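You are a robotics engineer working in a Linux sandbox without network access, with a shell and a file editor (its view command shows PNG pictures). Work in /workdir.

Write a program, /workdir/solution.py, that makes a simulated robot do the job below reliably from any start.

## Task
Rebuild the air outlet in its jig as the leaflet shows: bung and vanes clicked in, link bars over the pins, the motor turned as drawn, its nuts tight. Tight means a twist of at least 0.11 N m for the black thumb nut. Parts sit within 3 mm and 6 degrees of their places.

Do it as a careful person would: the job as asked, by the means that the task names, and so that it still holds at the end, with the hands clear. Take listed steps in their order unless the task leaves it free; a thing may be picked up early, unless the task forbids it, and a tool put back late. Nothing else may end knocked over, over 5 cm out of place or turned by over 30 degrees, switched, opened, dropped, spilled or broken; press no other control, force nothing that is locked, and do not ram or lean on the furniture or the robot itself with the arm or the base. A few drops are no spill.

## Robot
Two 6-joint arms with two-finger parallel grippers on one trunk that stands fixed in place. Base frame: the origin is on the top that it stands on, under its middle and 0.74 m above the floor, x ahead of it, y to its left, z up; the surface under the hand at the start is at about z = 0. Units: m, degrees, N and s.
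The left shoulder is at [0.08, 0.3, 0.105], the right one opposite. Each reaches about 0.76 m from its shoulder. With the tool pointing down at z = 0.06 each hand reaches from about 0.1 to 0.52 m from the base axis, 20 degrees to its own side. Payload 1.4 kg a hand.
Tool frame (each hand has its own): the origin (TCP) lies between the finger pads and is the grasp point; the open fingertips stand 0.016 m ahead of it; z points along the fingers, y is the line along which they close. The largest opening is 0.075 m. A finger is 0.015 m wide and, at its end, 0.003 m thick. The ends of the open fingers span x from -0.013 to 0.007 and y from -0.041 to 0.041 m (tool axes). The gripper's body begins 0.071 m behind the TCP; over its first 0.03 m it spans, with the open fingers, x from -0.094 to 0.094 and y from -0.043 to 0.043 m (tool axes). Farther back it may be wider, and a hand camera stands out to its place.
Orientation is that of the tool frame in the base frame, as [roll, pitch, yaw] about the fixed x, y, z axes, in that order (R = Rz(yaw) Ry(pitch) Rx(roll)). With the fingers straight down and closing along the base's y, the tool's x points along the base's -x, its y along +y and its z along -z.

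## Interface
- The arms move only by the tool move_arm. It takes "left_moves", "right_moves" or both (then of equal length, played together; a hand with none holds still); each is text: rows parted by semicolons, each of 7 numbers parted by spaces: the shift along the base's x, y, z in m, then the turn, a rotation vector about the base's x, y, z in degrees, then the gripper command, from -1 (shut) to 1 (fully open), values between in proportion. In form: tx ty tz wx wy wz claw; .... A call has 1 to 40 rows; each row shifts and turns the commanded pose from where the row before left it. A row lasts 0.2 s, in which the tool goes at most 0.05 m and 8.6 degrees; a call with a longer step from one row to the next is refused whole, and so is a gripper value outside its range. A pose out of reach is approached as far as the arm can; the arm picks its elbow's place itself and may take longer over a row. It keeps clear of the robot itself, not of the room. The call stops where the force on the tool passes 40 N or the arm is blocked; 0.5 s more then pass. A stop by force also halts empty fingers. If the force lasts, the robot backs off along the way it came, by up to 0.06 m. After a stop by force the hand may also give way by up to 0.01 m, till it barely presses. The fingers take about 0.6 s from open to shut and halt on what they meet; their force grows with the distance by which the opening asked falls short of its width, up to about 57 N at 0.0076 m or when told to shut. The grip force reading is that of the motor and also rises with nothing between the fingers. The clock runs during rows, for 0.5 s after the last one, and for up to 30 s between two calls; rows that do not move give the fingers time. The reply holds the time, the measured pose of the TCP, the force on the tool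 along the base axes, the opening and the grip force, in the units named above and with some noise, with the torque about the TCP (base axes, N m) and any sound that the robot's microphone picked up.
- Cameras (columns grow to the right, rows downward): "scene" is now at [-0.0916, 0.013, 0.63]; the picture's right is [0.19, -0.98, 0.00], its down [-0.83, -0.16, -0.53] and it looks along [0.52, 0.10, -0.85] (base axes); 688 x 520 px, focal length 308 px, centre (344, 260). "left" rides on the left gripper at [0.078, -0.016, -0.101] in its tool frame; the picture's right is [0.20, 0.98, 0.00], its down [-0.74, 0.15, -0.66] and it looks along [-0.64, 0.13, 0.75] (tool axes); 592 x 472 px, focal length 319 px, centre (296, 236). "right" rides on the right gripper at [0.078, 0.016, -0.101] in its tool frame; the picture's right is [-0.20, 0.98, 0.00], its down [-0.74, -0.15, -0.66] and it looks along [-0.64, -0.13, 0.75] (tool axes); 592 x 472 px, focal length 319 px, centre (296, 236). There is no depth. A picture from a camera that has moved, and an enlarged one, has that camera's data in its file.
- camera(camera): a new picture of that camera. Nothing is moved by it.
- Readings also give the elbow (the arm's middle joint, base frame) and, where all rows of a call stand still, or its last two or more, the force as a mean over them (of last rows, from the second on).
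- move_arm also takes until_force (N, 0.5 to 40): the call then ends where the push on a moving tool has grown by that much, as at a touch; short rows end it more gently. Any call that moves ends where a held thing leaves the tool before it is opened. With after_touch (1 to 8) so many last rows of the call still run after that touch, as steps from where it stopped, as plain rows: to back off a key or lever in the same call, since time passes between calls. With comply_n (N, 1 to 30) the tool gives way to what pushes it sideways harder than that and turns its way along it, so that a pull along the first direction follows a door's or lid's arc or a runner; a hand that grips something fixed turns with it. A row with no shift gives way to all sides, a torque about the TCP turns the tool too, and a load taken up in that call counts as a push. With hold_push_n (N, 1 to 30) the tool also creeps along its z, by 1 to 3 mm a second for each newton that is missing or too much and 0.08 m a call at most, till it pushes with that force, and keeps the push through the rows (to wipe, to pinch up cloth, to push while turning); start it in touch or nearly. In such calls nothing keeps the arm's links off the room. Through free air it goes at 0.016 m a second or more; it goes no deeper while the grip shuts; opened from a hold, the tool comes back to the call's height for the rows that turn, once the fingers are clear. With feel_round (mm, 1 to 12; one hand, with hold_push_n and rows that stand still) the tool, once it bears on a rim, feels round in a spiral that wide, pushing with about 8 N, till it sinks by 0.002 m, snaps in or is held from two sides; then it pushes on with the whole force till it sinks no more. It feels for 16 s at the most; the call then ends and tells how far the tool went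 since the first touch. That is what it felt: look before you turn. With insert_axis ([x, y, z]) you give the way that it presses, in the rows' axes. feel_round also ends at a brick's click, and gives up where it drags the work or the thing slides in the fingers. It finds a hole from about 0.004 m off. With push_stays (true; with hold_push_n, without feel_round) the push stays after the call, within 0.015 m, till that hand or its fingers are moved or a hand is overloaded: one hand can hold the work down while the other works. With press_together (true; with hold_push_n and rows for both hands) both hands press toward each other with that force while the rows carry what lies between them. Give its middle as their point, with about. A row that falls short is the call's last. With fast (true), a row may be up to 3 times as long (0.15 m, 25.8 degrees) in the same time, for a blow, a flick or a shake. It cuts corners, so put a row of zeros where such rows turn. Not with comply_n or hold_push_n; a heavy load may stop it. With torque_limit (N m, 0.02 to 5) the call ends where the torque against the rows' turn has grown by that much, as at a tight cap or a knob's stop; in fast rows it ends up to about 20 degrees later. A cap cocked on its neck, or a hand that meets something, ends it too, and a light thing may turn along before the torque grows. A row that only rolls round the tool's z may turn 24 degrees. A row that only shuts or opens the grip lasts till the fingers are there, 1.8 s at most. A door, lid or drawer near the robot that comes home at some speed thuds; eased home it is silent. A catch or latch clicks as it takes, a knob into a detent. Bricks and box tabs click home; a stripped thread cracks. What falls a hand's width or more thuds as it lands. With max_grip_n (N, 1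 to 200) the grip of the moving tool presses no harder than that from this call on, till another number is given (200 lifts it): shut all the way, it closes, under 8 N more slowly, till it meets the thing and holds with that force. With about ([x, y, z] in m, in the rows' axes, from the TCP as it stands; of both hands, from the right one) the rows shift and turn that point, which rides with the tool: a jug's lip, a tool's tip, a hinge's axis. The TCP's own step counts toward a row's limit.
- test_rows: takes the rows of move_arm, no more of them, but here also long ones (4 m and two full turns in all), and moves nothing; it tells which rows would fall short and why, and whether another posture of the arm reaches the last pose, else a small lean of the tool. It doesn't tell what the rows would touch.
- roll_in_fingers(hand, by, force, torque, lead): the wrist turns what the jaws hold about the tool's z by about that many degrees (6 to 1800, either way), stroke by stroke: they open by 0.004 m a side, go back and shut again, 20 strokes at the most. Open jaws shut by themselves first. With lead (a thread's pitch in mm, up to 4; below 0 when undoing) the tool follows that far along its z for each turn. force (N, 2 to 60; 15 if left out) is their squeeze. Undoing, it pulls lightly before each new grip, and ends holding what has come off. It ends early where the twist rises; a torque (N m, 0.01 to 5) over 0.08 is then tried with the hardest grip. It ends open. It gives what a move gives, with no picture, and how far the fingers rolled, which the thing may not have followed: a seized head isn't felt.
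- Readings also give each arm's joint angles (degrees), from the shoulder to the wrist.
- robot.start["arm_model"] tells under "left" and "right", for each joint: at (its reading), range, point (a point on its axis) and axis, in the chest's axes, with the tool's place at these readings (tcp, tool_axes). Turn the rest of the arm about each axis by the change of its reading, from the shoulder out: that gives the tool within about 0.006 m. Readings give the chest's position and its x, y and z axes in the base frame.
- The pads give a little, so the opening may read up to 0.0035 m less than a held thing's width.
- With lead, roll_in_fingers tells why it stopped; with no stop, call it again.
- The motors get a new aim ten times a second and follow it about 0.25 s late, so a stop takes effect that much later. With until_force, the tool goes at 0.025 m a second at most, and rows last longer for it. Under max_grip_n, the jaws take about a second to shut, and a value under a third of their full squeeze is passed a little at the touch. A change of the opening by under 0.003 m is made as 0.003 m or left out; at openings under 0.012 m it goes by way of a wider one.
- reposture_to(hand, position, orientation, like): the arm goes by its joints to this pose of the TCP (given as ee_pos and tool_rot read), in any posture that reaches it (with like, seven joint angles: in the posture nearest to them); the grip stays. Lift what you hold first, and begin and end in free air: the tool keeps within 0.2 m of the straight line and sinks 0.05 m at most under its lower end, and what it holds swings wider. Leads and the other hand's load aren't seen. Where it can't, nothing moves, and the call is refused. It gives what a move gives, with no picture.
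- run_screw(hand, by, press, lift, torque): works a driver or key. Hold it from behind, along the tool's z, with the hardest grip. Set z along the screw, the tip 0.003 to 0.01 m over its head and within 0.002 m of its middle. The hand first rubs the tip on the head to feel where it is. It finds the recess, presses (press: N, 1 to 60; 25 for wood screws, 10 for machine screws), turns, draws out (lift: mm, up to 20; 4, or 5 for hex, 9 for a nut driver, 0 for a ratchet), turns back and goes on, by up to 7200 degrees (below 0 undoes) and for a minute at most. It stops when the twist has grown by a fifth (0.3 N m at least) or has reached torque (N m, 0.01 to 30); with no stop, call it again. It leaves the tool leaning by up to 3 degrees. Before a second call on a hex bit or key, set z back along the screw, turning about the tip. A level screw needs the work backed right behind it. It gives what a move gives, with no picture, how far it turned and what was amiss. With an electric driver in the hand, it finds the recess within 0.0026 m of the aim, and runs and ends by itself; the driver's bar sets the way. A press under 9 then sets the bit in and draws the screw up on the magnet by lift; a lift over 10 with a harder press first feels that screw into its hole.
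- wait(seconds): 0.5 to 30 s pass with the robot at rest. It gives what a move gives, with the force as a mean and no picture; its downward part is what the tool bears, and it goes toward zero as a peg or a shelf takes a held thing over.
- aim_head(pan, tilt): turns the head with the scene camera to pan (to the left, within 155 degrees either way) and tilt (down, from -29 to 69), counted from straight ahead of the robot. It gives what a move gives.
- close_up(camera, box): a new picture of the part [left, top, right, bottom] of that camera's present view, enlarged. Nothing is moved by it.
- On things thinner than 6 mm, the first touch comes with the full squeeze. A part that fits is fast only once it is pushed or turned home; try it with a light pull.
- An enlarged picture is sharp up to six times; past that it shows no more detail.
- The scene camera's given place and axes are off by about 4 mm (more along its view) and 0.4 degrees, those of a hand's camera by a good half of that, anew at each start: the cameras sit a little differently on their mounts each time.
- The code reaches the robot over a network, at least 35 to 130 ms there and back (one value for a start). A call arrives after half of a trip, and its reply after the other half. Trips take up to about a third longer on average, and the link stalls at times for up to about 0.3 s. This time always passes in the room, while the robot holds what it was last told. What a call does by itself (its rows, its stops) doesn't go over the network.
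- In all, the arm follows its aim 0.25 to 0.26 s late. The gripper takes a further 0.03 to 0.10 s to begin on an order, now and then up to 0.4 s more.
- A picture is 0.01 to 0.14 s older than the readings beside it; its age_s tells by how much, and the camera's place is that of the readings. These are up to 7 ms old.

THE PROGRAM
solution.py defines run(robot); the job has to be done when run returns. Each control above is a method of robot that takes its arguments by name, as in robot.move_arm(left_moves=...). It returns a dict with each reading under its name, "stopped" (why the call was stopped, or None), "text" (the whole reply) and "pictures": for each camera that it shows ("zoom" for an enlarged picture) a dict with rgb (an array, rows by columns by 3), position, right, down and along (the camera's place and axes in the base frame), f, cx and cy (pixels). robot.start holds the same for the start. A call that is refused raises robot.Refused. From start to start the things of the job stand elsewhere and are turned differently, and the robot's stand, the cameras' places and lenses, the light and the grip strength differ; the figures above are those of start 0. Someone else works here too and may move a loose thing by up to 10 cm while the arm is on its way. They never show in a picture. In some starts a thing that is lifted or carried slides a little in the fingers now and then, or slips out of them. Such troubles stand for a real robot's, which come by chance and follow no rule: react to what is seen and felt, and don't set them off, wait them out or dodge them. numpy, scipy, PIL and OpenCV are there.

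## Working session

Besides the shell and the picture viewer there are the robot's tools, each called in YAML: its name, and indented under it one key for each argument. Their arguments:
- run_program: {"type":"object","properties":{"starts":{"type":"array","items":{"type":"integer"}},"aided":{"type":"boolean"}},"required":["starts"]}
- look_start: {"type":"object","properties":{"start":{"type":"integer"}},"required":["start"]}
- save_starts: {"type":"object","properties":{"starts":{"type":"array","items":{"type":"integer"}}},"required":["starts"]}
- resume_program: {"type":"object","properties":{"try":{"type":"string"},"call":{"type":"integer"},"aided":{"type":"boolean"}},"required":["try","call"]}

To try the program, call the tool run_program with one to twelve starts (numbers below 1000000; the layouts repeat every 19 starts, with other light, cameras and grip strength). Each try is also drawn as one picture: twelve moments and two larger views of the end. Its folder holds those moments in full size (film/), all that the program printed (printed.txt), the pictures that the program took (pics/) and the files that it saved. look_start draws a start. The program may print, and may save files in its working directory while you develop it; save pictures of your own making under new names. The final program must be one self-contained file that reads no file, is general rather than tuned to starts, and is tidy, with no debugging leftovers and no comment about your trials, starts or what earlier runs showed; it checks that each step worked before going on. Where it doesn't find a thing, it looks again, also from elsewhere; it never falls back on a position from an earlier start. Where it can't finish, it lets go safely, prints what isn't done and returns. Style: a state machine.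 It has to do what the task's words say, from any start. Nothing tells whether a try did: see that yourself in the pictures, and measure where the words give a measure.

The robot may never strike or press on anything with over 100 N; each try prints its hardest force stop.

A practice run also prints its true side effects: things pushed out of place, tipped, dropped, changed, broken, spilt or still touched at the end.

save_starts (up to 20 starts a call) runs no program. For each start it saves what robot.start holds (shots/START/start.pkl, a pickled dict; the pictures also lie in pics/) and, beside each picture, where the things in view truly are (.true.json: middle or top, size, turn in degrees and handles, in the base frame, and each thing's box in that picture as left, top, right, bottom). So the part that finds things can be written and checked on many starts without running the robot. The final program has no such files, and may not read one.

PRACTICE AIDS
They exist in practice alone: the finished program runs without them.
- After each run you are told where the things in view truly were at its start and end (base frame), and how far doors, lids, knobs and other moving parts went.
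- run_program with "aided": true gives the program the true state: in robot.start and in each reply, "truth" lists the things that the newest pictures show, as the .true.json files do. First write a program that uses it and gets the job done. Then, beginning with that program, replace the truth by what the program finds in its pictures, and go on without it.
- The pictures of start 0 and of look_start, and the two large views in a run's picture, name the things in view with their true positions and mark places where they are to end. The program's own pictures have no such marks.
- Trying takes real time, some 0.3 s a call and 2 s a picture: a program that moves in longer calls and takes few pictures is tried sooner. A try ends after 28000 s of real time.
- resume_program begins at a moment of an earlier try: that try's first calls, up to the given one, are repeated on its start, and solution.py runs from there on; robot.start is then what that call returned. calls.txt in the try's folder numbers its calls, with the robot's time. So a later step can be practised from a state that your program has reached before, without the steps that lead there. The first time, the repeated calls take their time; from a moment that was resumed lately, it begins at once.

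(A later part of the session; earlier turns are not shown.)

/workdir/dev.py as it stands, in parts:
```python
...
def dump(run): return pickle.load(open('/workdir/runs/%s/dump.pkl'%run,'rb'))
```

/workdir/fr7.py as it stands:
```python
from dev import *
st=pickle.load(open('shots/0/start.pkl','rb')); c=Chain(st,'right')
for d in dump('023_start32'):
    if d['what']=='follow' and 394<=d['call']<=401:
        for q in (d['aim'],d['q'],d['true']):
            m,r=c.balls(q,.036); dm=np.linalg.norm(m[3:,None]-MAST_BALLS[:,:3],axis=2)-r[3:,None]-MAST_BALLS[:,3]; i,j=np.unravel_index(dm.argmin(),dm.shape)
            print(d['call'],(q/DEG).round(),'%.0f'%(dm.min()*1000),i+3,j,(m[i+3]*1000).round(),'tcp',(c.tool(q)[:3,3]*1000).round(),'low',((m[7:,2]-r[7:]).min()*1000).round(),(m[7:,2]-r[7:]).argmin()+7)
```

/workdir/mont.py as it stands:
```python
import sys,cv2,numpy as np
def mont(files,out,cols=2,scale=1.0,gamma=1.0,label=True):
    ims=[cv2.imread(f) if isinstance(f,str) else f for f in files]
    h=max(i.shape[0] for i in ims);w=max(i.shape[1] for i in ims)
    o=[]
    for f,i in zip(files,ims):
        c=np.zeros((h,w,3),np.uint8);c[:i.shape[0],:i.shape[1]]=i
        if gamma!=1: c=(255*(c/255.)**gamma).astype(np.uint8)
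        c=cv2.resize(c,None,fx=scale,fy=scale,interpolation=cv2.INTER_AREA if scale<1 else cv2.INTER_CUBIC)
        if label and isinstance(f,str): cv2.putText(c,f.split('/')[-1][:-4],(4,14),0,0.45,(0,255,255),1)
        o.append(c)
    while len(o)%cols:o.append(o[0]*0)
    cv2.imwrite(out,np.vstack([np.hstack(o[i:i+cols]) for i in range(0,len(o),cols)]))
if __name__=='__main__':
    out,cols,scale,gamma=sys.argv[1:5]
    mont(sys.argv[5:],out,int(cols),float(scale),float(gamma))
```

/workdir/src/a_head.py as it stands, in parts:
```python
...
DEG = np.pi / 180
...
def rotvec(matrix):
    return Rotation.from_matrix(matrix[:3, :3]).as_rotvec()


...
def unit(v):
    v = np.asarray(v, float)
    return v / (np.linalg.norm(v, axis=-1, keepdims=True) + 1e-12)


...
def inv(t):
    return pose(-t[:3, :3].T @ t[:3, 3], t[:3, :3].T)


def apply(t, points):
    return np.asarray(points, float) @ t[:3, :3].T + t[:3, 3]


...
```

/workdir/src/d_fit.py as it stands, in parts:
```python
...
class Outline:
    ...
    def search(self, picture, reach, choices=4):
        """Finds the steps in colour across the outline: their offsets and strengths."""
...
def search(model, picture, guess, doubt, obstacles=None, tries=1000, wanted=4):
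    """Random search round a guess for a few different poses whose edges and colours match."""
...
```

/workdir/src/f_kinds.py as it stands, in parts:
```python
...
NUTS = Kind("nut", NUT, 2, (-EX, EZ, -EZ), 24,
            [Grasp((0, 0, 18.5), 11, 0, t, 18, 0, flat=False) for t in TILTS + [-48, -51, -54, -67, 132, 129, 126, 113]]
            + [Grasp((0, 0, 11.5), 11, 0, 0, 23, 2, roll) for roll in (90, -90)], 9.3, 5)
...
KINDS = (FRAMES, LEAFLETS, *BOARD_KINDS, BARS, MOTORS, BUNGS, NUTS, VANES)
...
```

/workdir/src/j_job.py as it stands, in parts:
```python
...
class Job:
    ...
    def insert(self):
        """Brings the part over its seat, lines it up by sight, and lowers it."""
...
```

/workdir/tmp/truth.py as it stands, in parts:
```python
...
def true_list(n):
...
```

```bash
cd /workdir; python3 fr7.py | cut -c1-150 | head -24; awk '$1>=392 && $1<=402' runs/023_start32/log.txt | cut -c1-200; grep -c "blocked" runs/023_*/log.txt
```

```text
394 [ 67.   0. 118.  51.  92.  37.] 57 27 2 [ 57. -81. 158.] tcp [148. -36.  65.] low 47.0 29
394 [ 67.   1. 118.  51.  92.  38.] 53 27 2 [ 56. -79. 152.] tcp [147. -36.  58.] low 40.0 29
394 [ 67.   0. 119.  60.  89.  36.] 70 80 1 [111. -46. 116.] tcp [122. -75.  62.] low 45.0 33
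395 [100. -26. 140.  37. 131.  64.] 33 27 1 [-29. -98. 106.] tcp [ 97. -43.  93.] low 75.0 29
395 [ 98. -26. 138.  38. 130.  62.] 35 27 1 [-26. -99. 110.] tcp [ 99. -43.  95.] low 77.0 29
395 [ 98. -27. 140.  47. 126.  61.] 44 12 5 [ 30. -79. 248.] tcp [ 99. -85.  76.] low 60.0 29
398 [ 94. -22. 147.  26. 127.  58.] 24 21 1 [ 61. -56. 112.] tcp [115. -50.  45.] low 27.0 29
398 [ 94. -23. 146.  27. 128.  58.] 26 27 1 [  -9. -102.   71.] tcp [117. -49.  55.] low 38.0 29
398 [ 93. -24. 147.  37. 125.  57.] 42 21 1 [ 60. -86. 105.] tcp [112. -90.  38.] low 22.0 28
400 [ 92. -19. 149.  21. 126.  56.] 18 27 0 [ -5. -96.  53.] tcp [121. -43.  35.] low 18.0 29
400 [ 92. -21. 147.  23. 127.  56.] 20 27 1 [ -3. -97.  62.] tcp [124. -44.  46.] low 28.0 29
400 [ 91. -22. 148.  33. 124.  55.] 38 21 1 [ 66. -81.  96.] tcp [118. -85.  28.] low 12.0 28
 392       press 3 off [ 2.8 -1.1 -2.5] [0.2 0.3 0.2] F[0.4 0.9 3.5] gap 16.8
 392 nut 1 release t693 real767 right off [ 2.8 -1.1 -2.5] [0.2 0.3 0.2] F[0.4 0.9 3.5] gap 16.8
 394       steer [4.7 1.3 3.9] F[-0.6 -0.3 -1.7] gap 36.0
 394 nut 1 plan t696 real768 right F[-0.6 -0.3 -1.7] gap 36.0
 394   move right final cost 1.7 to [ 339.9 -275.3   25.9] lean 39>51
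 394 nut 1 pick t696 real769 right F[-0.6 -0.3 -1.7] gap 36.0
 397    fit nut OK sup 0.88 n101 col 0.45 sh 1.00 at [167.7 -83.4   5.1] yaw -159 up -0.02 moved [-3.6 -6.9 -5.  -0.3 -1.3  0.2] n103
 398       steer [ 3.1 -4.  -0.7] F[-2.  -0.7  1.5] gap 36.0
 399    fit nut OK sup 0.67 n108 col 0.46 sh 1.00 at [165.5 -83.8   6.9] yaw 19 up 0.02 moved [ 1.5  0.7  2.1 -0.2  1.  -0.2] n104
 400       steer [ 1.7 -3.6  0.5] F[-3.3 -2.8  7.2] gap 35.8
 401    !! None stopped in row 6 (right hand): the arm was blocked; the commanded pose is now the measured one
 401   SETBACK Stopped('stopped in row 6 (right hand): the arm was blocked; the commanded pose is now the measured one')
 401 nut 1 recover t709 real778 right F[ 0.2 -0.7 -1.1] gap 36.0
 402    !! None stopped in row 7 (right hand): the arm was blocked; the commanded pose is now the measured one
 402   SETBACK Stopped('stopped in row 7 (right hand): the arm was blocked; the commanded pose is now the measured one')
 402 nut 1 recover t711 real779 right F[0.  0.6 0.7] gap 36.0
runs/023_start20/log.txt:2
runs/023_start21/log.txt:0
runs/023_start23/log.txt:0
runs/023_start24/log.txt:0
runs/023_start25/log.txt:0
runs/023_start26/log.txt:0
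runs/023_start27/log.txt:0
runs/023_start28/log.txt:0
runs/023_start29/log.txt:0
runs/023_start30/log.txt:0
runs/023_start31/log.txt:0
runs/023_start32/log.txt:12
```

```bash
cd /workdir; grep -n -i "left the tool\|slipped\|thud" runs/0[12]*/log.txt | cut -c1-170; grep -l "left the tool" runs/0*/printed.txt; ls runs/023_start26 | grep -v '^n[0-9]\|^snap'; for r in runs/02[0-3]_*; do echo -n "$r: "; grep "   held" $r/log.txt | python3 -c "
import sys,re
for l in sys.stdin:
    m=re.search(r'shift \[(.*?)\]',l); v=list(map(float,m.group(1).split()))
    if max(map(abs,v))>3: print(l.split()[0],v,end='; ')
print()"; done
```

```text
runs/023_start20/log.txt:1078: 913    !! None stopped in row 9 (right hand): the held thing left the tool; the commanded pose is now the measured one
runs/023_start26/log.txt:551: 421    !! None stopped in row 5 (right hand): the held thing left the tool; the commanded pose is now the measured one
runs/023_start26/log.txt:552: 421   SETBACK Stopped('stopped in row 5 (right hand): the held thing left the tool; the commanded pose is now the measured one')
runs/023_start26/printed.txt
calls.txt
dump.pkl
film
film.png
leaf.png
log.txt
pics
printed.txt
solution.py
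runs/020_start6: 
runs/020_start7: 
runs/020_start8: 
runs/020_start9: 
runs/021_start11: 
runs/021_start13: 
runs/021_start14: 
runs/021_start6: 
runs/022_start11: 
runs/022_start13: 112 [-0.3, -0.1, -3.9]; 
runs/022_start15: 453 [0.2, -0.2, -3.3]; 
runs/022_start16: 
runs/022_start6: 
runs/023_start20: 
runs/023_start21: 238 [1.8, -0.1, -3.9]; 
runs/023_start23: 429 [1.5, 3.7, -6.1]; 
runs/023_start24: 
runs/023_start25: 
runs/023_start26: 
runs/023_start27: 
runs/023_start28: 117 [1.0, 3.2, 2.4]; 419 [-0.3, 10.7, 11.2]; 
runs/023_start29: 
runs/023_start30: 
runs/023_start31: 424 [-0.7, -1.0, -3.2]; 544 [-0.6, 0.9, 3.2]; 
runs/023_start32: 115 [-0.5, 0.1, -3.9]; 240 [-3.1, 0.1, -2.3]; 
```

```bash
cd /workdir; sed -n 532,560p runs/023_start26/log.txt | cut -c1-180; grep -c "not where it was" runs/02[0-3]*/printed.txt | tr '\n' ' '; grep -h "not where it was" runs/02[0-3]*/printed.txt | sort | uniq -c
```

```text
 409       press 5 off [-2.  -0.9  5.5] [ 0.2 -0.1 -0.1] F[ 1.   1.1 12.2] gap 33.3
 410       press 9 off [-2.2 -1.   5.1] [ 0.2 -0.1 -0.1] F[ 2.2  0.3 15.3] gap 33.3
 411       press 0 off [-2.3 -1.1  5.2] [ 0.2 -0.  -0.1] F[-0.8 -0.3  1.8] gap 33.3
 412       press 0 off [-2.2 -1.   5.3] [ 0.2 -0.1 -0.1] F[1.  0.6 0.4] gap 33.3
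 413       steer [-0.  -0.   1.6] off [-2.2 -1.1 26.2] [ 0.2 -0.2 -0.1] F[-0.4  0.4 -2.6] gap 33.3
 413   SETBACK Setback('it stands 5 mm over its seat')
 413 motor recover t756 real824 right off [-2.2 -1.1 26.2] [ 0.2 -0.2 -0.1] F[-0.4  0.4 -2.6] gap 33.3
 413 motor choose t756 real824 right off [-2.2 -1.1 26.2] [ 0.2 -0.2 -0.1] F[-0.4  0.4 -2.6] gap 33.3
 413 motor plan t756 real824 right off [-2.2 -1.1 26.2] [ 0.2 -0.2 -0.1] F[-0.4  0.4 -2.6] gap 33.3
 413   move right final cost 1.0 to [ 320.2 -165.    10. ] lean 16>16
 413 motor insert t756 real825 right off [-2.2 -1.1 26.2] [ 0.2 -0.2 -0.1] F[-0.4  0.4 -2.6] gap 33.3
 415    frame True 0.83 n188 tcp moved [ 0.4 -0.2  4.9] [ 0.1 -0.4 -0.2] n085
 415    held 0.55/0.82 0.43/0.82 0.47/0.82 shift [-1.3 -1.8  0.1] [0.7 0.5 1.3] n086
 416       steer [-0.3 -0.2 -0.2] off [-0.2 -0.3 18. ] [-0.2 -0.2  0. ] F[-0.5 -0.9  0.2] gap 33.3
 417    frame True 0.96 n189 tcp moved [-0.6 -1.1  0.6] [-0.3  0.1 -0. ] 
 417    held 0.50/0.78 0.51/0.78 shift [0. 0. 0.] [0. 0. 0.] n087
 418       steer [0.4 0.1 0.1] off [ 0.5 -0.  27.3] [-0.2 -0.2  0.1] F[ 0.5  0.4 -2.3] gap 33.3
 419       steer [-0.3  1.6 -0.2] off [-0.4  1.8 18. ] [0.3 0.2 0. ] F[-0.3  0.8  1.5] gap 33.3
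 420       steer [-1.   0.7 -0.6] off [-1.1  0.7 26.6] [0.2 0.3 0. ] F[-0.2 -0.3 -2.9] gap 33.3
 421    !! None stopped in row 5 (right hand): the held thing left the tool; the commanded pose is now the measured one
 421   SETBACK Stopped('stopped in row 5 (right hand): the held thing left the tool; the commanded pose is now the measured one')
 421 motor recover t768 real837 right off [-0.1  0.1 18.1] [-0.1  0.1  0. ] F[-0.2  0.4  1.8] gap 0.0
 423       steer [-1.6  0.6 -0.6] F[-0.1  0.3 -2.6] gap 19.9
 423 motor choose t771 real839 right F[-0.1  0.3 -2.6] gap 19.9
 423 motor plan t771 real839 right F[-0.1  0.3 -2.6] gap 19.9
 423 motor find t771 real839 right F[-0.1  0.3 -2.6] gap 19.9
 424    frame True 0.93 n182 tcp moved [ 0.1  1.3 -0.1] [ 0.1 -0.   0.1] 
 424   survey right [ 372.8 -260.3  161.2] walls [ 800. -600.  660.] lost ['motor']
 425    fit motor NO sup 0.22 n71 col 0.83 sh 0.79 at [ 323.1 -205.    26.9] yaw 180 up 1.00 moved [ 1.5 -0.2 -5.1 -0.6 -0.9  5.4] n088
runs/020_start6/printed.txt:0 runs/020_start7/printed.txt:0 runs/020_start8/printed.txt:0 runs/020_start9/printed.txt:0 runs/021_start11/printed.txt:16 runs/021_start13/printed.txt:0 runs/021_start14/printed.txt:3 runs/021_start6/printed.txt:1 runs/022_start11/printed.txt:0 runs/022_start13/printed.txt:1 runs/022_start15/printed.txt:4 runs/022_start16/printed.txt:0 runs/022_start6/printed.txt:16 runs/023_start20/printed.txt:1 runs/023_start21/printed.txt:3 runs/023_start23/printed.txt:1 runs/023_start24/printed.txt:0 runs/023_start25/printed.txt:1 runs/023_start26/printed.txt:1 runs/023_start27/printed.txt:1 runs/023_start28/printed.txt:3 runs/023_start29/printed.txt:1 runs/023_start30/printed.txt:3 runs/023_start31/printed.txt:0 runs/023_start32/printed.txt:0       2 drain bung: it is not where it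 was
      7 link bar 1: it is not where it was
      1 motor: it is not where it was
      6 nut 1: it is not where it was
      2 nut 2: it is not where it was
     20 vane 3: it is not where it was
     18 vane 4: it is not where it was
```

```bash
cd /workdir; cat > tmp/thr.py <<'E'
import sys; sys.path[:0]=['.','tmp']
from truth import *
import collections
R=collections.defaultdict(list)
for r in sorted(glob.glob('runs/%s_*'%sys.argv[1])):
    run=r[5:]; n=int(run.split('start')[1]); TL=true_list(n%19); D=dump(run)
    fr=next((d['T'] for d in D if d['what']=='fit' and d['kind']=='frame' and d['ok']),None)
    C=TL[0][1]@inv(fr)
    for d in D:
        if d['what']!='fit' or d['state']!='survey': continue
        k=next(k for k in KINDS if k.name==d['kind']); T=C@d['T']; ts=[t for kk,t in TL if kk is k]
        if len(ts)<k.count: continue
        def err(t):
            e=apply(T,k.middle)-apply(t,k.middle); ray=unit(apply(T,k.middle)-(C@d['pose'])[:3,3]); e=e-ray*(e@ray)
            if k.round: a=np.arccos(np.clip(T[:3,2]@t[:3,2],-1,1))
            else: a=min(np.linalg.norm(rotvec(inv(t)@T@s)) for s in k.symmetries)
            return np.linalg.norm(e)*1000,a/DEG
        e,a=min(map(err,ts),key=lambda x:x[0]+x[1])
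        R[k.name].append((e<(30 if k.size>.3 else 12) and a<15,d['ok'],d['sup'],d['col'],d['share'],d['n'],e,a,n,d['call'],d['eye'][0]))
for k,v in R.items():
    print('==',k,'true ok',sum(x[0] and x[1] for x in v),'false no',sum(not x[0] and not x[1] for x in v))
    f=lambda x:'%.2f/%.2f/%.2f n%d e%.0f,%.0f s%d c%d%s'%x[2:]
    print('  FALSE ok:',*[f(x) for x in v if x[1] and not x[0]],sep=' | ')
    print('  true NO:',*[f(x) for x in sorted(v,key=lambda x:-x[2]-x[3]/2) if x[0] and not x[1]][:14],sep=' | ')
    print('  worst true ok:',*[f(x) for x in sorted(v,key=lambda x:x[2]+x[3]/2) if x[0] and x[1]][:3],sep=' | ')
    print('  best false no:',*[f(x) for x in sorted(v,key=lambda x:-x[2]-x[3]/2) if not x[0] and not x[1]][:6],sep=' | ')
E
python3 tmp/thr.py 023
```

```text
== frame true ok 12 false no 2
  FALSE ok:
  true NO:
  worst true ok: | 0.99/0.66/0.75 n73 e0,0 s28 c1s | 1.00/0.66/0.61 n77 e0,0 s29 c1s | 0.94/0.83/1.00 n103 e0,0 s26 c1s
  best false no: | 0.53/0.45/0.95 n53 e608,90 s29 c1s | 0.16/0.56/1.00 n24 e372,46 s29 c1s
== leaflet true ok 9 false no 1
  FALSE ok: | 0.97/0.96/0.97 n168 e39,10 s23 c1s | 0.79/0.51/0.98 n90 e17,180 s25 c1s | 0.86/0.62/0.56 n39 e672,95 s29 c1s
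  true NO:
  worst true ok: | 0.94/0.79/0.95 n149 e10,1 s31 c1s | 0.97/0.94/0.97 n192 e4,1 s24 c1s | 1.00/0.89/0.94 n142 e14,1 s28 c1s
  best false no: | 0.28/0.73/0.81 n28 e204,39 s29 c1s
== vane board true ok 24 false no 10
  FALSE ok:
  true NO: | 0.94/0.72/0.68 n403 e1,0 s30 c3s | 0.95/0.69/0.68 n407 e1,0 s30 c19s | 0.98/0.51/0.49 n239 e1,1 s28 c4s | 0.97/0.45/0.46 n266 e1,0 s29 c5s
  worst true ok: | 0.89/0.58/0.98 n425 e1,0 s31 c3s | 0.87/0.66/0.85 n436 e1,0 s23 c3s | 0.85/0.74/1.00 n499 e1,0 s27 c3s
  best false no: | 0.68/0.66/0.94 n381 e39,0 s30 c20s | 0.67/0.68/0.95 n374 e39,0 s30 c4s | 0.33/0.55/1.00 n161 e224,149 s29 c4s | 0.23/0.55/0.89 n156 e249,1 s28 c19s | 0.19/0.54/1.00 n150 e266,166 s28 c20s | 0.20/0.45/1.00 n122 e280,100 s30 c21s
== link board true ok 5 false no 106
  FALSE ok:
  true NO: | 0.94/0.79/0.37 n136 e7,0 s21 c58l | 0.99/0.68/0.39 n260 e0,1 s30 c6s | 0.90/0.84/0.68 n304 e4,1 s25 c83l | 0.84/0.87/0.50 n258 e2,1 s31 c53r | 0.98/0.56/0.29 n261 e8,1 s21 c26l | 0.99/0.53/0.16 n128 e2,1 s28 c91l | 0.94/0.63/0.37 n197 e1,0 s24 c31l | 0.83/0.84/0.61 n258 e1,1 s24 c62r | 0.91/0.67/0.35 n233 e5,1 s30 c67r | 0.91/0.67/0.45 n261 e2,2 s31 c76l | 0.92/0.65/0.31 n219 e5,1 s30 c97l | 0.95/0.57/0.31 n178 e2,0 s28 c81l | 0.82/0.83/0.65 n318 e9,1 s21 c68l | 0.97/0.52/0.21 n155 e0,1 s25 c4s
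  worst true ok: | 0.83/0.82/0.79 n365 e1,1 s26 c4s | 0.80/0.92/0.71 n429 e2,0 s24 c71l | 0.91/0.88/0.73 n475 e2,1 s23 c4s
  best false no: | 1.00/0.42/0.05 n40 e17,90 s24 c57r | 0.78/0.53/0.29 n121 e35,1 s20 c45r | 0.76/0.51/0.34 n108 e59,90 s21 c42r | 0.65/0.72/0.48 n123 e33,90 s24 c64r | 0.73/0.52/0.31 n131 e77,1 s25 c84l | 0.57/0.79/0.76 n242 e767,12 s28 c7s
== motor board true ok 8 false no 55
  FALSE ok:
  true NO: | 0.99/0.70/0.69 n284 e2,0 s24 c42l | 0.98/0.65/0.45 n201 e1,0 s25 c28l | 0.96/0.64/0.34 n125 e1,1 s20 c7s | 0.97/0.61/0.35 n197 e3,2 s28 c30l | 0.96/0.57/0.24 n97 e1,1 s24 c24s | 0.94/0.58/0.29 n127 e3,0 s27 c30l | 0.87/0.58/0.48 n188 e5,0 s27 c49l | 0.66/0.99/1.00 n296 e2,2 s28 c23s | 0.85/0.60/0.29 n109 e1,1 s24 c7s | 0.83/0.60/0.44 n160 e2,1 s28 c42l | 0.64/0.99/1.00 n289 e0,1 s28 c8s | 0.86/0.49/0.24 n88 e5,1 s27 c44l
  worst true ok: | 0.83/0.72/0.77 n320 e2,1 s25 c74r | 0.87/0.75/0.85 n370 e4,1 s27 c62r | 0.87/0.75/0.84 n368 e2,1 s28 c75r
  best false no: | 1.00/0.48/0.24 n33 e63,179 s27 c40l | 0.95/0.55/0.52 n256 e717,169 s25 c47l | 1.00/0.45/0.08 n97 e658,169 s28 c37l | 0.90/0.58/0.42 n155 e1,180 s25 c46l | 0.90/0.53/0.42 n138 e355,19 s24 c34l | 0.86/0.55/0.40 n147 e4,180 s28 c49l
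== link bar true ok 27 false no 35
  FALSE ok:
  true NO: | 1.00/0.79/0.64 n127 e0,2 s27 c25s | 1.00/0.78/0.64 n126 e0,1 s27 c25s | 1.00/0.67/0.64 n134 e1,2 s24 c26s | 1.00/0.64/0.48 n109 e1,2 s24 c28s | 1.00/0.64/0.48 n108 e1,1 s24 c28s | 1.00/0.62/0.47 n279 e8,1 s21 c28l | 1.00/0.62/0.47 n279 e8,1 s21 c28l | 1.00/0.62/0.45 n119 e1,1 s31 c7s | 0.99/0.62/0.45 n116 e1,1 s31 c7s | 1.00/0.53/0.29 n91 e1,1 s31 c8s | 1.00/0.52/0.34 n67 e1,0 s24 c10s | 1.00/0.52/0.34 n66 e1,1 s24 c10s | 1.00/0.50/0.52 n93 e1,1 s25 c9s | 0.98/0.52/0.36 n88 e2,2 s21 c44r
  worst true ok: | 0.93/0.70/0.76 n140 e1,0 s30 c28s | 1.00/0.67/0.98 n253 e2,1 s23 c5s | 1.00/0.69/0.86 n241 e2,1 s23 c6s
  best false no: | 1.00/0.77/0.64 n240 e5,39 s25 c49l | 1.00/0.68/0.60 n121 e2,20 s30 c29s | 1.00/0.65/0.50 n88 e3,34 s25 c9s | 1.00/0.65/0.55 n109 e2,21 s30 c12s | 0.79/0.94/0.98 n101 e28,49 s30 c13s | 0.75/0.99/0.97 n81 e25,34 s27 c26s
== bung true ok 11 false no 0
  FALSE ok:
  true NO:
  worst true ok: | 0.82/0.97/1.00 n99 e1,0 s20 c11s | 0.85/0.98/1.00 n81 e2,1 s25 c10s | 0.86/0.99/1.00 n87 e1,0 s27 c12s
  best false no:
== nut true ok 21 false no 0
  FALSE ok: | 0.89/0.90/1.00 n104 e1,91 s26 c19l | 0.98/0.60/0.95 n54 e6,88 s29 c26l
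  true NO:
  worst true ok: | 0.78/0.60/0.82 n80 e3,2 s30 c87r | 0.79/0.64/1.00 n97 e1,3 s27 c67r | 0.77/0.70/0.85 n119 e2,1 s30 c81r
  best false no:
== motor true ok 10 false no 8
  FALSE ok: | 0.73/0.94/0.98 n317 e3,18 s30 c39l
  true NO: | 1.00/0.58/0.14 n28 e1,3 s26 c15s | 1.00/0.58/0.14 n29 e1,1 s26 c15s | 0.82/0.77/0.41 n247 e1,3 s27 c65r | 0.76/0.77/0.41 n276 e1,1 s27 c65r | 0.30/0.88/0.98 n88 e5,9 s30 c39l
  worst true ok: | 0.67/0.95/1.00 n471 e11,1 s21 c46r | 0.74/0.90/1.00 n170 e1,1 s32 c19l | 0.70/0.98/1.00 n304 e3,1 s25 c78r
  best false no: | 0.28/0.48/0.06 n13 e27,98 s27 c66r | 0.31/0.36/0.06 n20 e30,178 s27 c66r | 0.29/0.39/0.83 n80 e27,162 s23 c48r | 0.14/0.63/0.94 n51 e22,95 s23 c47r | 0.10/0.64/0.91 n29 e23,86 s23 c47r | 0.21/0.33/0.18 n31 e22,140 s23 c48r
```

```bash
cd /workdir; grep -E "^ +19 .*fit nut" runs/023_start26/log.txt; grep -E "^ +26 .*fit nut" runs/023_start29/log.txt; grep -E "fit leaflet" runs/023_start2[359]/log.txt;  grep -E "^ +39 .*fit motor" runs/023_start30/log.txt; grep -h "WORLD nut" runs/023_start2[69]/log.txt; python3 - <<'E'
import sys; sys.path.insert(0,'tmp')
from truth import *
for n in (7,10):
    for k,T in true_list(n):
        if k is NUTS: print(n,apply(T,k.middle)*1000,T[:3,2])
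E
```

```text
  19    fit nut OK sup 0.89 n104 col 0.90 sh 1.00 at [ 268.3 -256.2    9.2] yaw 44 up -0.02 moved [ 0.5  0.8  0.4 13.1 -1.  -0. ] n015
  26    fit nut OK sup 0.98 n54 col 0.60 sh 0.95 at [ 459.4 -286.2   16.2] yaw -145 up -0.00 moved [-0.8 -2.3  1.7 -2.  -0.1 -0. ] n017
runs/023_start23/log.txt:   1    fit leaflet OK sup 0.97 n168 col 0.96 sh 0.97 at [590.4 -83.8 132.9] yaw 5 up 1.00 moved [-0.1 -4.1  1.8 -1.1 -0.7  1.5] n002
runs/023_start25/log.txt:   1    fit leaflet OK sup 0.79 n90 col 0.51 sh 0.98 at [590.  -15.1 130.5] yaw -175 up 1.00 moved [-19.5  14.4  -3.   -0.2  -2.5  -5.9] n002
runs/023_start29/log.txt:   1    fit leaflet NO sup 0.28 n28 col 0.73 sh 0.81 at [700.6 -81.7 129.6] yaw 35 up 1.00 moved [-3.1 13.8 -0.3 -0.2  0.2 -0.2] n004
runs/023_start29/log.txt:   1    fit leaflet OK sup 0.86 n39 col 0.62 sh 0.56 at [400.2 806.1 131.4] yaw 90 up 1.00 moved [24.   1.   1.1 -0.6 -0.1  2.9] n005
  39    fit motor NO sup 0.30 n88 col 0.88 sh 0.98 at [ 308.3 -331.9   14.3] yaw 61 up 1.00 moved [11.3  5.1  3.3 -0.7  1.3 -1.2] n035
  39    fit motor OK sup 0.73 n317 col 0.94 sh 0.98 at [ 307.5 -332.1   15.6] yaw 48 up 0.95 moved [  8.5   4.2   4.6  -9.5  15.3 -11.7] n036
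  37 WORLD nut (array([ 469.7, -281.5,    9. ]), -140)
  37 WORLD nut (array([ 268.4, -256.5,    9. ]), 49)
  36 WORLD nut (array([ 458.3, -284.4,   17. ]), -166)
  36 WORLD nut (array([556.3, -95.5,   9. ]), 101)
7 [ 469. -290.    9.] [0.78 0.63 0.  ]
7 [ 267. -265.    9.] [-0.78  0.63  0.  ]
10 [ 451. -284.   17.] [ 0.21 -0.98  0.  ]
10 [551. -93.   9.] [-0.21  0.98  0.  ]
```

```bash
cd /workdir; python3 mont.py tmp/m.png 3 0.75 1 runs/023_start26/n015.jpg runs/023_start29/n017.jpg runs/023_start30/n036.jpg runs/023_start25/n002.jpg runs/023_start29/n004.jpg runs/023_start29/n005.jpg
```

```text
(no output)
```

View /workdir/tmp/m.png

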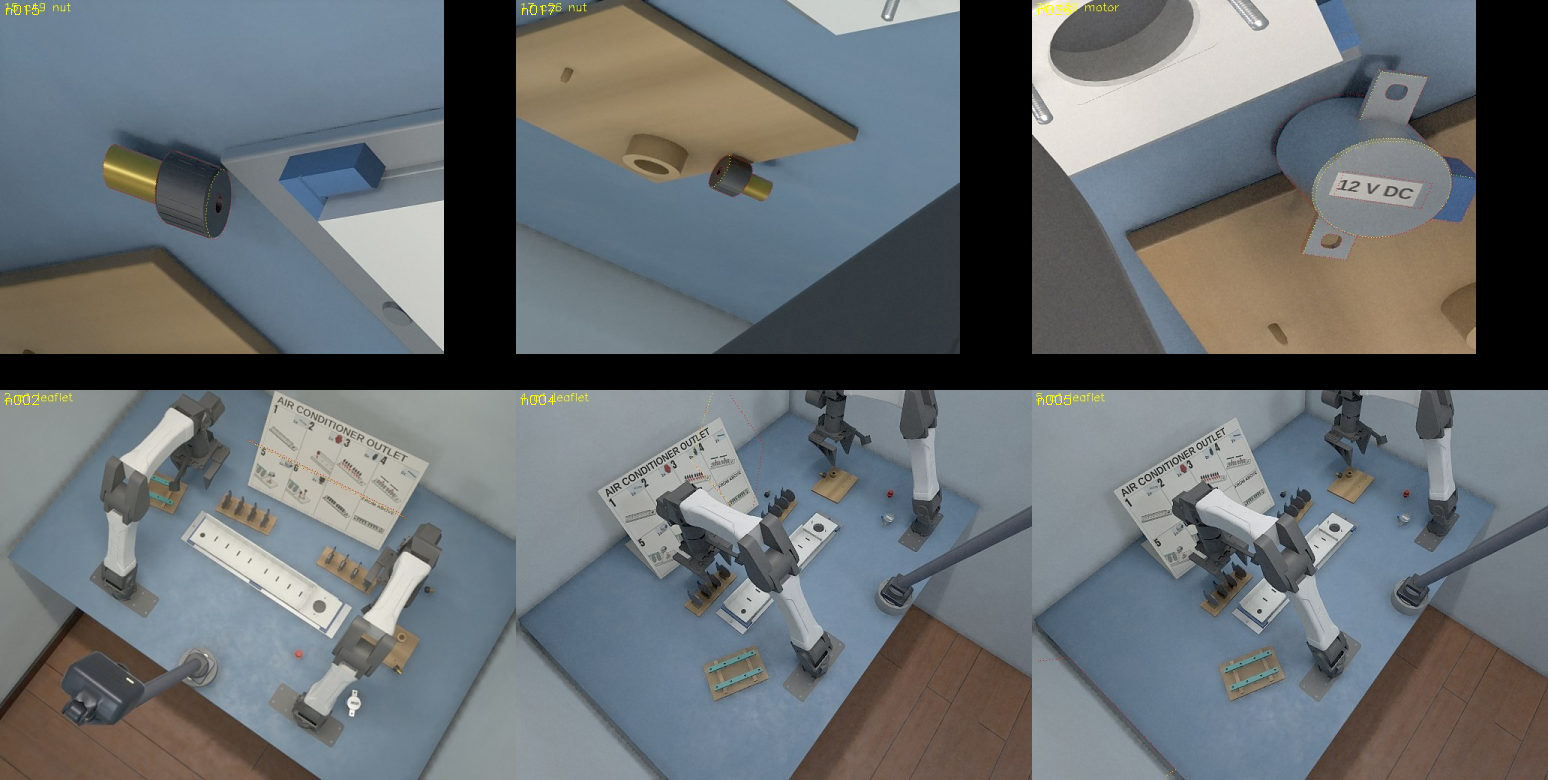

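```bash
cd /workdir; for r in 20 21 23 25 26 27 28 29; do echo "== $r"; grep -B4 -A0 -E " find t" runs/023_start$r/log.txt | grep -E "fit .* NO|steer" | head -4 | cut -c1-150; done
```

```text
== 20
 382    fit nut NO sup 0.02 n4 col 0.13 sh 1.00 at [ 530.3 -311.    10.1] yaw 16 up 0.00 moved [1.1 0.4 0.1 2.5 0.  0.2] n104
== 21
 380    fit link bar NO sup 0.71 n132 col 0.57 sh 0.67 at [318.3 435.1  20.1] yaw 34 up 1.00 moved [-25.3 -17.1  16.1   3.3  -0.4  -0.5] n108
 438    fit motor NO sup 0.00 n0 col 0.17 sh 1.00 at [ 167.9 -161.1   11. ] yaw -1 up 1.00 moved [ 0.  0.  0.  0.  0. -0.] n127
 643    fit nut NO sup 0.09 n17 col 0.24 sh 0.94 at [ 353.1 -127.5   36.4] yaw 0 up 1.00 moved [-0.4 -2.3 -1.  -0.1 -0.1  0.1] n191
 644    fit nut NO sup 0.22 n15 col 0.19 sh 0.92 at [ 353.4 -125.2   37.6] yaw 0 up 1.00 moved [ 0.1  0.   0.2  0.  -0.7  0. ] n193
== 23
 437    fit nut NO sup 0.17 n21 col 0.22 sh 0.97 at [ 348.4 -384.1   36. ] yaw -120 up 1.00 moved [ 2.7  0.1 -1.4 -1.   1.2  0.1] n112
 438    fit nut NO sup 0.33 n19 col 0.12 sh 0.97 at [ 348.7 -384.    35.9] yaw -120 up 1.00 moved [ 2.5  0.6 -1.5 -0.1  1.   0.1] n113
== 25
 331    fit link bar NO sup 0.45 n62 col 0.47 sh 0.67 at [360.8 445.2   9.1] yaw -169 up 1.00 moved [27.5  7.6  5.1 -0.4 -0.8 -0.1] n122
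== 26
 423       steer [-1.6  0.6 -0.6] F[-0.1  0.3 -2.6] gap 19.9
1078    fit nut NO sup 0.00 n0 col 0.01 sh 1.00 at [ 160. -140.    9.] yaw 120 up 0.00 moved [0. 0. 0. 0. 0. 0.] n329
== 27
 356    fit link bar NO sup 0.39 n63 col 0.83 sh 0.72 at [232.9 418.4   1.3] yaw 159 up 1.00 moved [-20.3  -1.2  -2.7   0.9  -0.1   0.3] n116
== 28
 105    fit bung NO sup 0.10 n16 col 0.00 sh 1.00 at [ 586.1 -225.8   16.8] yaw 0 up 1.00 moved [ 6.7 33.7  3.8  4.2 -3.8  1.6] n066
 365    fit link bar NO sup 0.61 n168 col 0.80 sh 0.97 at [395.4 408.6  23.6] yaw 11 up 1.00 moved [  6.5 -10.7  21.6  -0.4  -3.5  -0.3] n117
 373    fit link bar NO sup 0.69 n194 col 0.98 sh 1.00 at [398.5 396.5  19.9] yaw 11 up 1.00 moved [-1.4  3.3 16.   4.7 -2.7  0.2] n123
== 29
 419    fit nut NO sup 0.00 n0 col 0.35 sh 0.00 at [ 510.2 -102.1   -3.8] yaw 12 up 0.01 moved [-46.4 -11.9   2.4   1.5  -1.    0.2] n091
```

```bash
cd /workdir; awk '$1>=420 && $1<=462' runs/023_start23/log.txt | cut -c1-170; awk '$1>=412 && $1<=426' runs/023_start29/log.txt | cut -c1-170;  python3 mont.py tmp/m.png 3 0.75 1 runs/023_start23/n10[89].jpg runs/023_start23/n11[03].jpg runs/023_start29/n091.jpg runs/023_start20/n104.jpg
```

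```text
 420       steer [-1.4 -1.3  1.8] F[ 1.  -1.3  2.1] gap 35.8
 421    fit nut OK sup 0.76 n116 col 0.46 sh 1.00 at [ 180.1 -138.8    8.3] yaw 130 up 0.01 moved [ 0.3 -0.9  1.8 -0.1  0.4  0.1] n107
 422       steer [-1.  -1.2 -0.6] F[ 1.8 -3.8  6.4] gap 35.7
 424       steer [-0.8 -0.2  0.3] off [-175.2  252.6    2.7] [ -0.5 104.9 -91.2] F[ 1.1 -1.1 -2.7] gap 16.3
 424 nut 1 insert t812 real896 right off [-175.2  252.6    2.7] [ -0.5 104.9 -91.2] F[ 1.1 -1.1 -2.7] gap 16.3
 427    frame True 0.77 n153 tcp moved [-0.5 -0.1 -1.1] [-0.3  0.1  0.1] n108
 427    held 0.89/0.30 0.91/0.30 0.90/0.31 shift [-0.4 -0.4 -0.3] [-0.2  0.3  0. ] n109
 428       steer [0.3 0.4 0.5] off [ 0.4  0.3 13.7] [-0.  -0.  -0.2] F[-0.2  0.   1.7] gap 16.3
 429    frame True 0.94 n188 tcp moved [-0.   0.  -0.1] [-0.  -0.  -0.1] 
 429    held 0.91/0.40 0.94/0.41 shift [ 1.5  3.7 -6.1] [ 0.2  5.9 -0. ] n110
 430       steer [ 0.8  0.3 -3.1] off [ 0.6  0.6 10.2] [0.5 0.2 0.2] F[-1.  -1.5 -2.3] gap 16.3
 431       steer [ 1.  -0.9  0.6] off [ 0.9 -0.9  2.6] [ 0.   0.1 -0. ] F[0.7 0.1 1.9] gap 16.3
 432       press 4 off [ 0.9 -1.6  1.2] [-0.2  0.2  0. ] F[-0.9  0.6  5.7] gap 16.3
 432 nut 1 press t833 real922 right off [ 0.9 -1.6  1.2] [-0.2  0.2  0. ] F[-0.9  0.6  5.7] gap 16.3
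 433       press 5 off [ 0.8 -1.5  0.2] [-0.1  0.3  0. ] F[-1.   0.2  7.7] gap 16.3
 434       press 0 off [ 0.7 -0.4  1.2] [ 0.3  0.3 -0. ] F[-0.6  0.1  1.1] gap 16.3
 434 nut 1 release t836 real927 right off [ 0.7 -0.4  1.2] [ 0.3  0.3 -0. ] F[-0.6  0.1  1.1] gap 16.3
 436       steer [-0.5  1.4  0.4] F[ 0.   0.4 -1.2] gap 36.3
 436 nut 1 plan t839 real930 right F[ 0.   0.4 -1.2] gap 36.3
 436 nut 1 check t839 real930 right F[ 0.   0.4 -1.2] gap 36.3
 437    frame True 0.84 n66 tcp moved [-0.  -0.1 -0.2] [-0.  0. -0.] n111
 437    fit nut NO sup 0.17 n21 col 0.22 sh 0.97 at [ 348.4 -384.1   36. ] yaw -120 up 1.00 moved [ 2.7  0.1 -1.4 -1.   1.2  0.1] n112
 438    frame True 0.91 n243 tcp moved [ 0.1  0.4 -0.8] [0.  0.  0.1] 
 438    fit nut NO sup 0.33 n19 col 0.12 sh 0.97 at [ 348.7 -384.    35.9] yaw -120 up 1.00 moved [ 2.5  0.6 -1.5 -0.1  1.   0.1] n113
 438 nut 1 find t839 real932 right F[ 0.   0.4 -1.2] gap 36.3
 439    frame True 0.94 n277 tcp moved [ 0. -0. -0.] [-0. -0.  0.] 
 439   survey right [ 346.8 -419.6  212.1] walls [ 800. -840.  460.] lost ['nut']
 440    fit nut OK sup 0.93 n110 col 0.77 sh 0.97 at [ 353.  -395.2   31.4] yaw 29 up 0.00 moved [ 1.4 -1.8 -0.8 -5.1  0.1 -0.4] n114
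 440 nut 1 plan t839 real935 right F[ 0.   0.4 -1.2] gap 36.3
 440   move right relay cost 5.3 to [ 174.2 -130.     9. ] lean 0>0
 440 nut 1 pick t839 real940 right F[ 0.   0.4 -1.2] gap 36.3
 443    fit nut OK sup 0.81 n93 col 0.69 sh 0.85 at [ 354.4 -396.2   28.5] yaw 25 up -0.00 moved [ 1.5  0.7  1.5 -1.8  0.1  0.4] n115
 444       steer [ 1.2 -1.2  1. ] F[-0.2 -0.2  2.1] gap 36.3
 445    fit nut OK sup 0.70 n113 col 0.81 sh 0.82 at [ 353.7 -395.3   28.2] yaw 75 up -0.00 moved [ 0.2 -0.5 -1.1 -0.1  0.3  0.1] n116
 446       steer [ 1.  -0.5  0.4] F[-0.9 -0.6  1.8] gap 36.3
 448       steer [-1.8  0.7 -2.4] off [ 175.9 -253.    36.9] [  0.2   0.6 -16.4] F[ 0.6  0.  -2.1] gap 16.3
 448 nut 1 set_down t858 real955 right off [ 175.9 -253.    36.9] [  0.2   0.6 -16.4] F[ 0.6  0.  -2.1] gap 16.3
 450    frame False 0.00 n0 tcp moved [0. 0. 0.] [0. 0. 0.] n117
 450    held 0.80/0.72 0.85/0.72 0.80/0.72 shift [-0.6  0.6  2.8] [-0.2  4.   0. ] n118
 451       steer [-1.9 -0.1 -0.3] off [-2.  -0.2 -0.4] [-0.4  0.3  0.2] F[ 0.7 -1.7  4.2] gap 16.3
 452       press 3 off [-2.1 -0.3 -0.5] [-0.4  0.3  0.1] F[-1.1 -1.5  6.7] gap 16.3
 452 nut 1 release t870 real969 right off [-2.1 -0.3 -0.5] [-0.4  0.3  0.1] F[-1.1 -1.5  6.7] gap 16.3
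 454       steer [-1.2  0.7  1.8] F[ 0.7  0.1 -1.7] gap 36.4
 454 nut 1 plan t873 real972 right F[ 0.7  0.1 -1.7] gap 36.4
 454   move right final cost 1.9 to [ 349.6 -381.4   25.9] lean 42>48
 454 nut 1 pick t873 real972 right F[ 0.7  0.1 -1.7] gap 36.4
 458    fit nut OK sup 0.90 n102 col 0.45 sh 1.00 at [ 176.5 -139.     7.6] yaw -59 up -0.04 moved [-0.9  2.6 -2.6  0.8 -2.3 -0. ] n119
 459       steer [-1.2  0.2  0.5] F[ 1.3 -1.3  2.2] gap 36.4
 460    fit nut OK sup 0.80 n120 col 0.47 sh 1.00 at [ 178.1 -139.7    8.5] yaw 139 up 0.01 moved [ 0.8 -0.9  1.5  0.3  0.3  0.1] n120
 461       steer [ 0.3  0.5 -0.1] F[ 0.8 -1.4  1.3] gap 36.4
 412       press 4 off [-0.3  0.1  0.2] [-0.2  0.3 -0.3] F[-2.7 -1.7  5.6] gap 33.5
 412 motor press t747 real824 right off [-0.3  0.1  0.2] [-0.2  0.3 -0.3] F[-2.7 -1.7  5.6] gap 33.5
 413       press 0 off [-0.3  0.1  0.2] [-0.2  0.3 -0.3] F[-1.6 -1.9 -0.3] gap 33.5
 413 motor release t748 real826 right off [-0.3  0.1  0.2] [-0.2  0.3 -0.3] F[-1.6 -1.9 -0.3] gap 33.5
 415       steer [ 3.6  2.4 -2.2] F[ 0.  -0.1 -2. ] gap 53.3
 415 motor plan t751 real828 right F[ 0.  -0.1 -2. ] gap 53.3
 415 motor check t751 real828 right F[ 0.  -0.1 -2. ] gap 53.3
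 416    frame True 0.88 n223 tcp moved [-1.   0.4 -0.7] [-0.3  0.4  0.1] 
 416    fit motor OK sup 0.63 n296 col 0.82 sh 0.62 at [324.6 -80.1  21.2] yaw 0 up 1.00 moved [-0.5 -0.3  0.2  0.1  0.1  0.2] n090
 416 motor choose t751 real830 right F[ 0.  -0.1 -2. ] gap 53.3
 416 nut 1 plan t751 real830 right F[ 0.  -0.1 -2. ] gap 53.3
 416   move right relay cost 8.6 to [170.  -74.2   9. ] lean 30>15
 416 nut 1 pick t751 real836 right F[ 0.  -0.1 -2. ] gap 53.3
 419    fit nut NO sup 0.00 n0 col 0.35 sh 0.00 at [ 510.2 -102.1   -3.8] yaw 12 up 0.01 moved [-46.4 -11.9   2.4   1.5  -1.    0.2] n091
 419 nut 1 find t762 real844 right F[-4.8 -1.3 -1.1] gap 41.4
 420    frame False 0.00 n0 tcp moved [0. 0. 0.] [0. 0. 0.] n092
 420   survey right [ 423.8 -102.2  115. ] walls [ 800. -520.  720.] lost ['nut']
 421    fit nut OK sup 0.87 n141 col 0.89 sh 1.00 at [ 523.6 -172.9    8.3] yaw 69 up -0.01 moved [-0.5  1.6 -1.   0.1 -0.7  0. ] n093
 421 nut 1 plan t762 real847 right F[-4.8 -1.3 -1.1] gap 41.4
 421   move right relay cost 6.9 to [  90.  -134.2    9. ] lean 30>30
 421 nut 1 pick t762 real851 right F[-4.8 -1.3 -1.1] gap 41.4
 424    fit nut OK sup 0.93 n83 col 0.77 sh 1.00 at [ 523.8 -174.4    6.9] yaw 41 up -0.02 moved [-1.9  1.7 -1.6  1.5 -1.1  0.7] n094
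 425       steer [5.8 1.4 8. ] F[-0.2 -0.3  1.6] gap 36.4
 426    fit nut OK sup 0.94 n116 col 0.77 sh 1.00 at [ 524.1 -173.5    8.6] yaw 66 up -0.01 moved [ 1.8 -0.1  1.  -0.4 -0.5  0.1] n095
```

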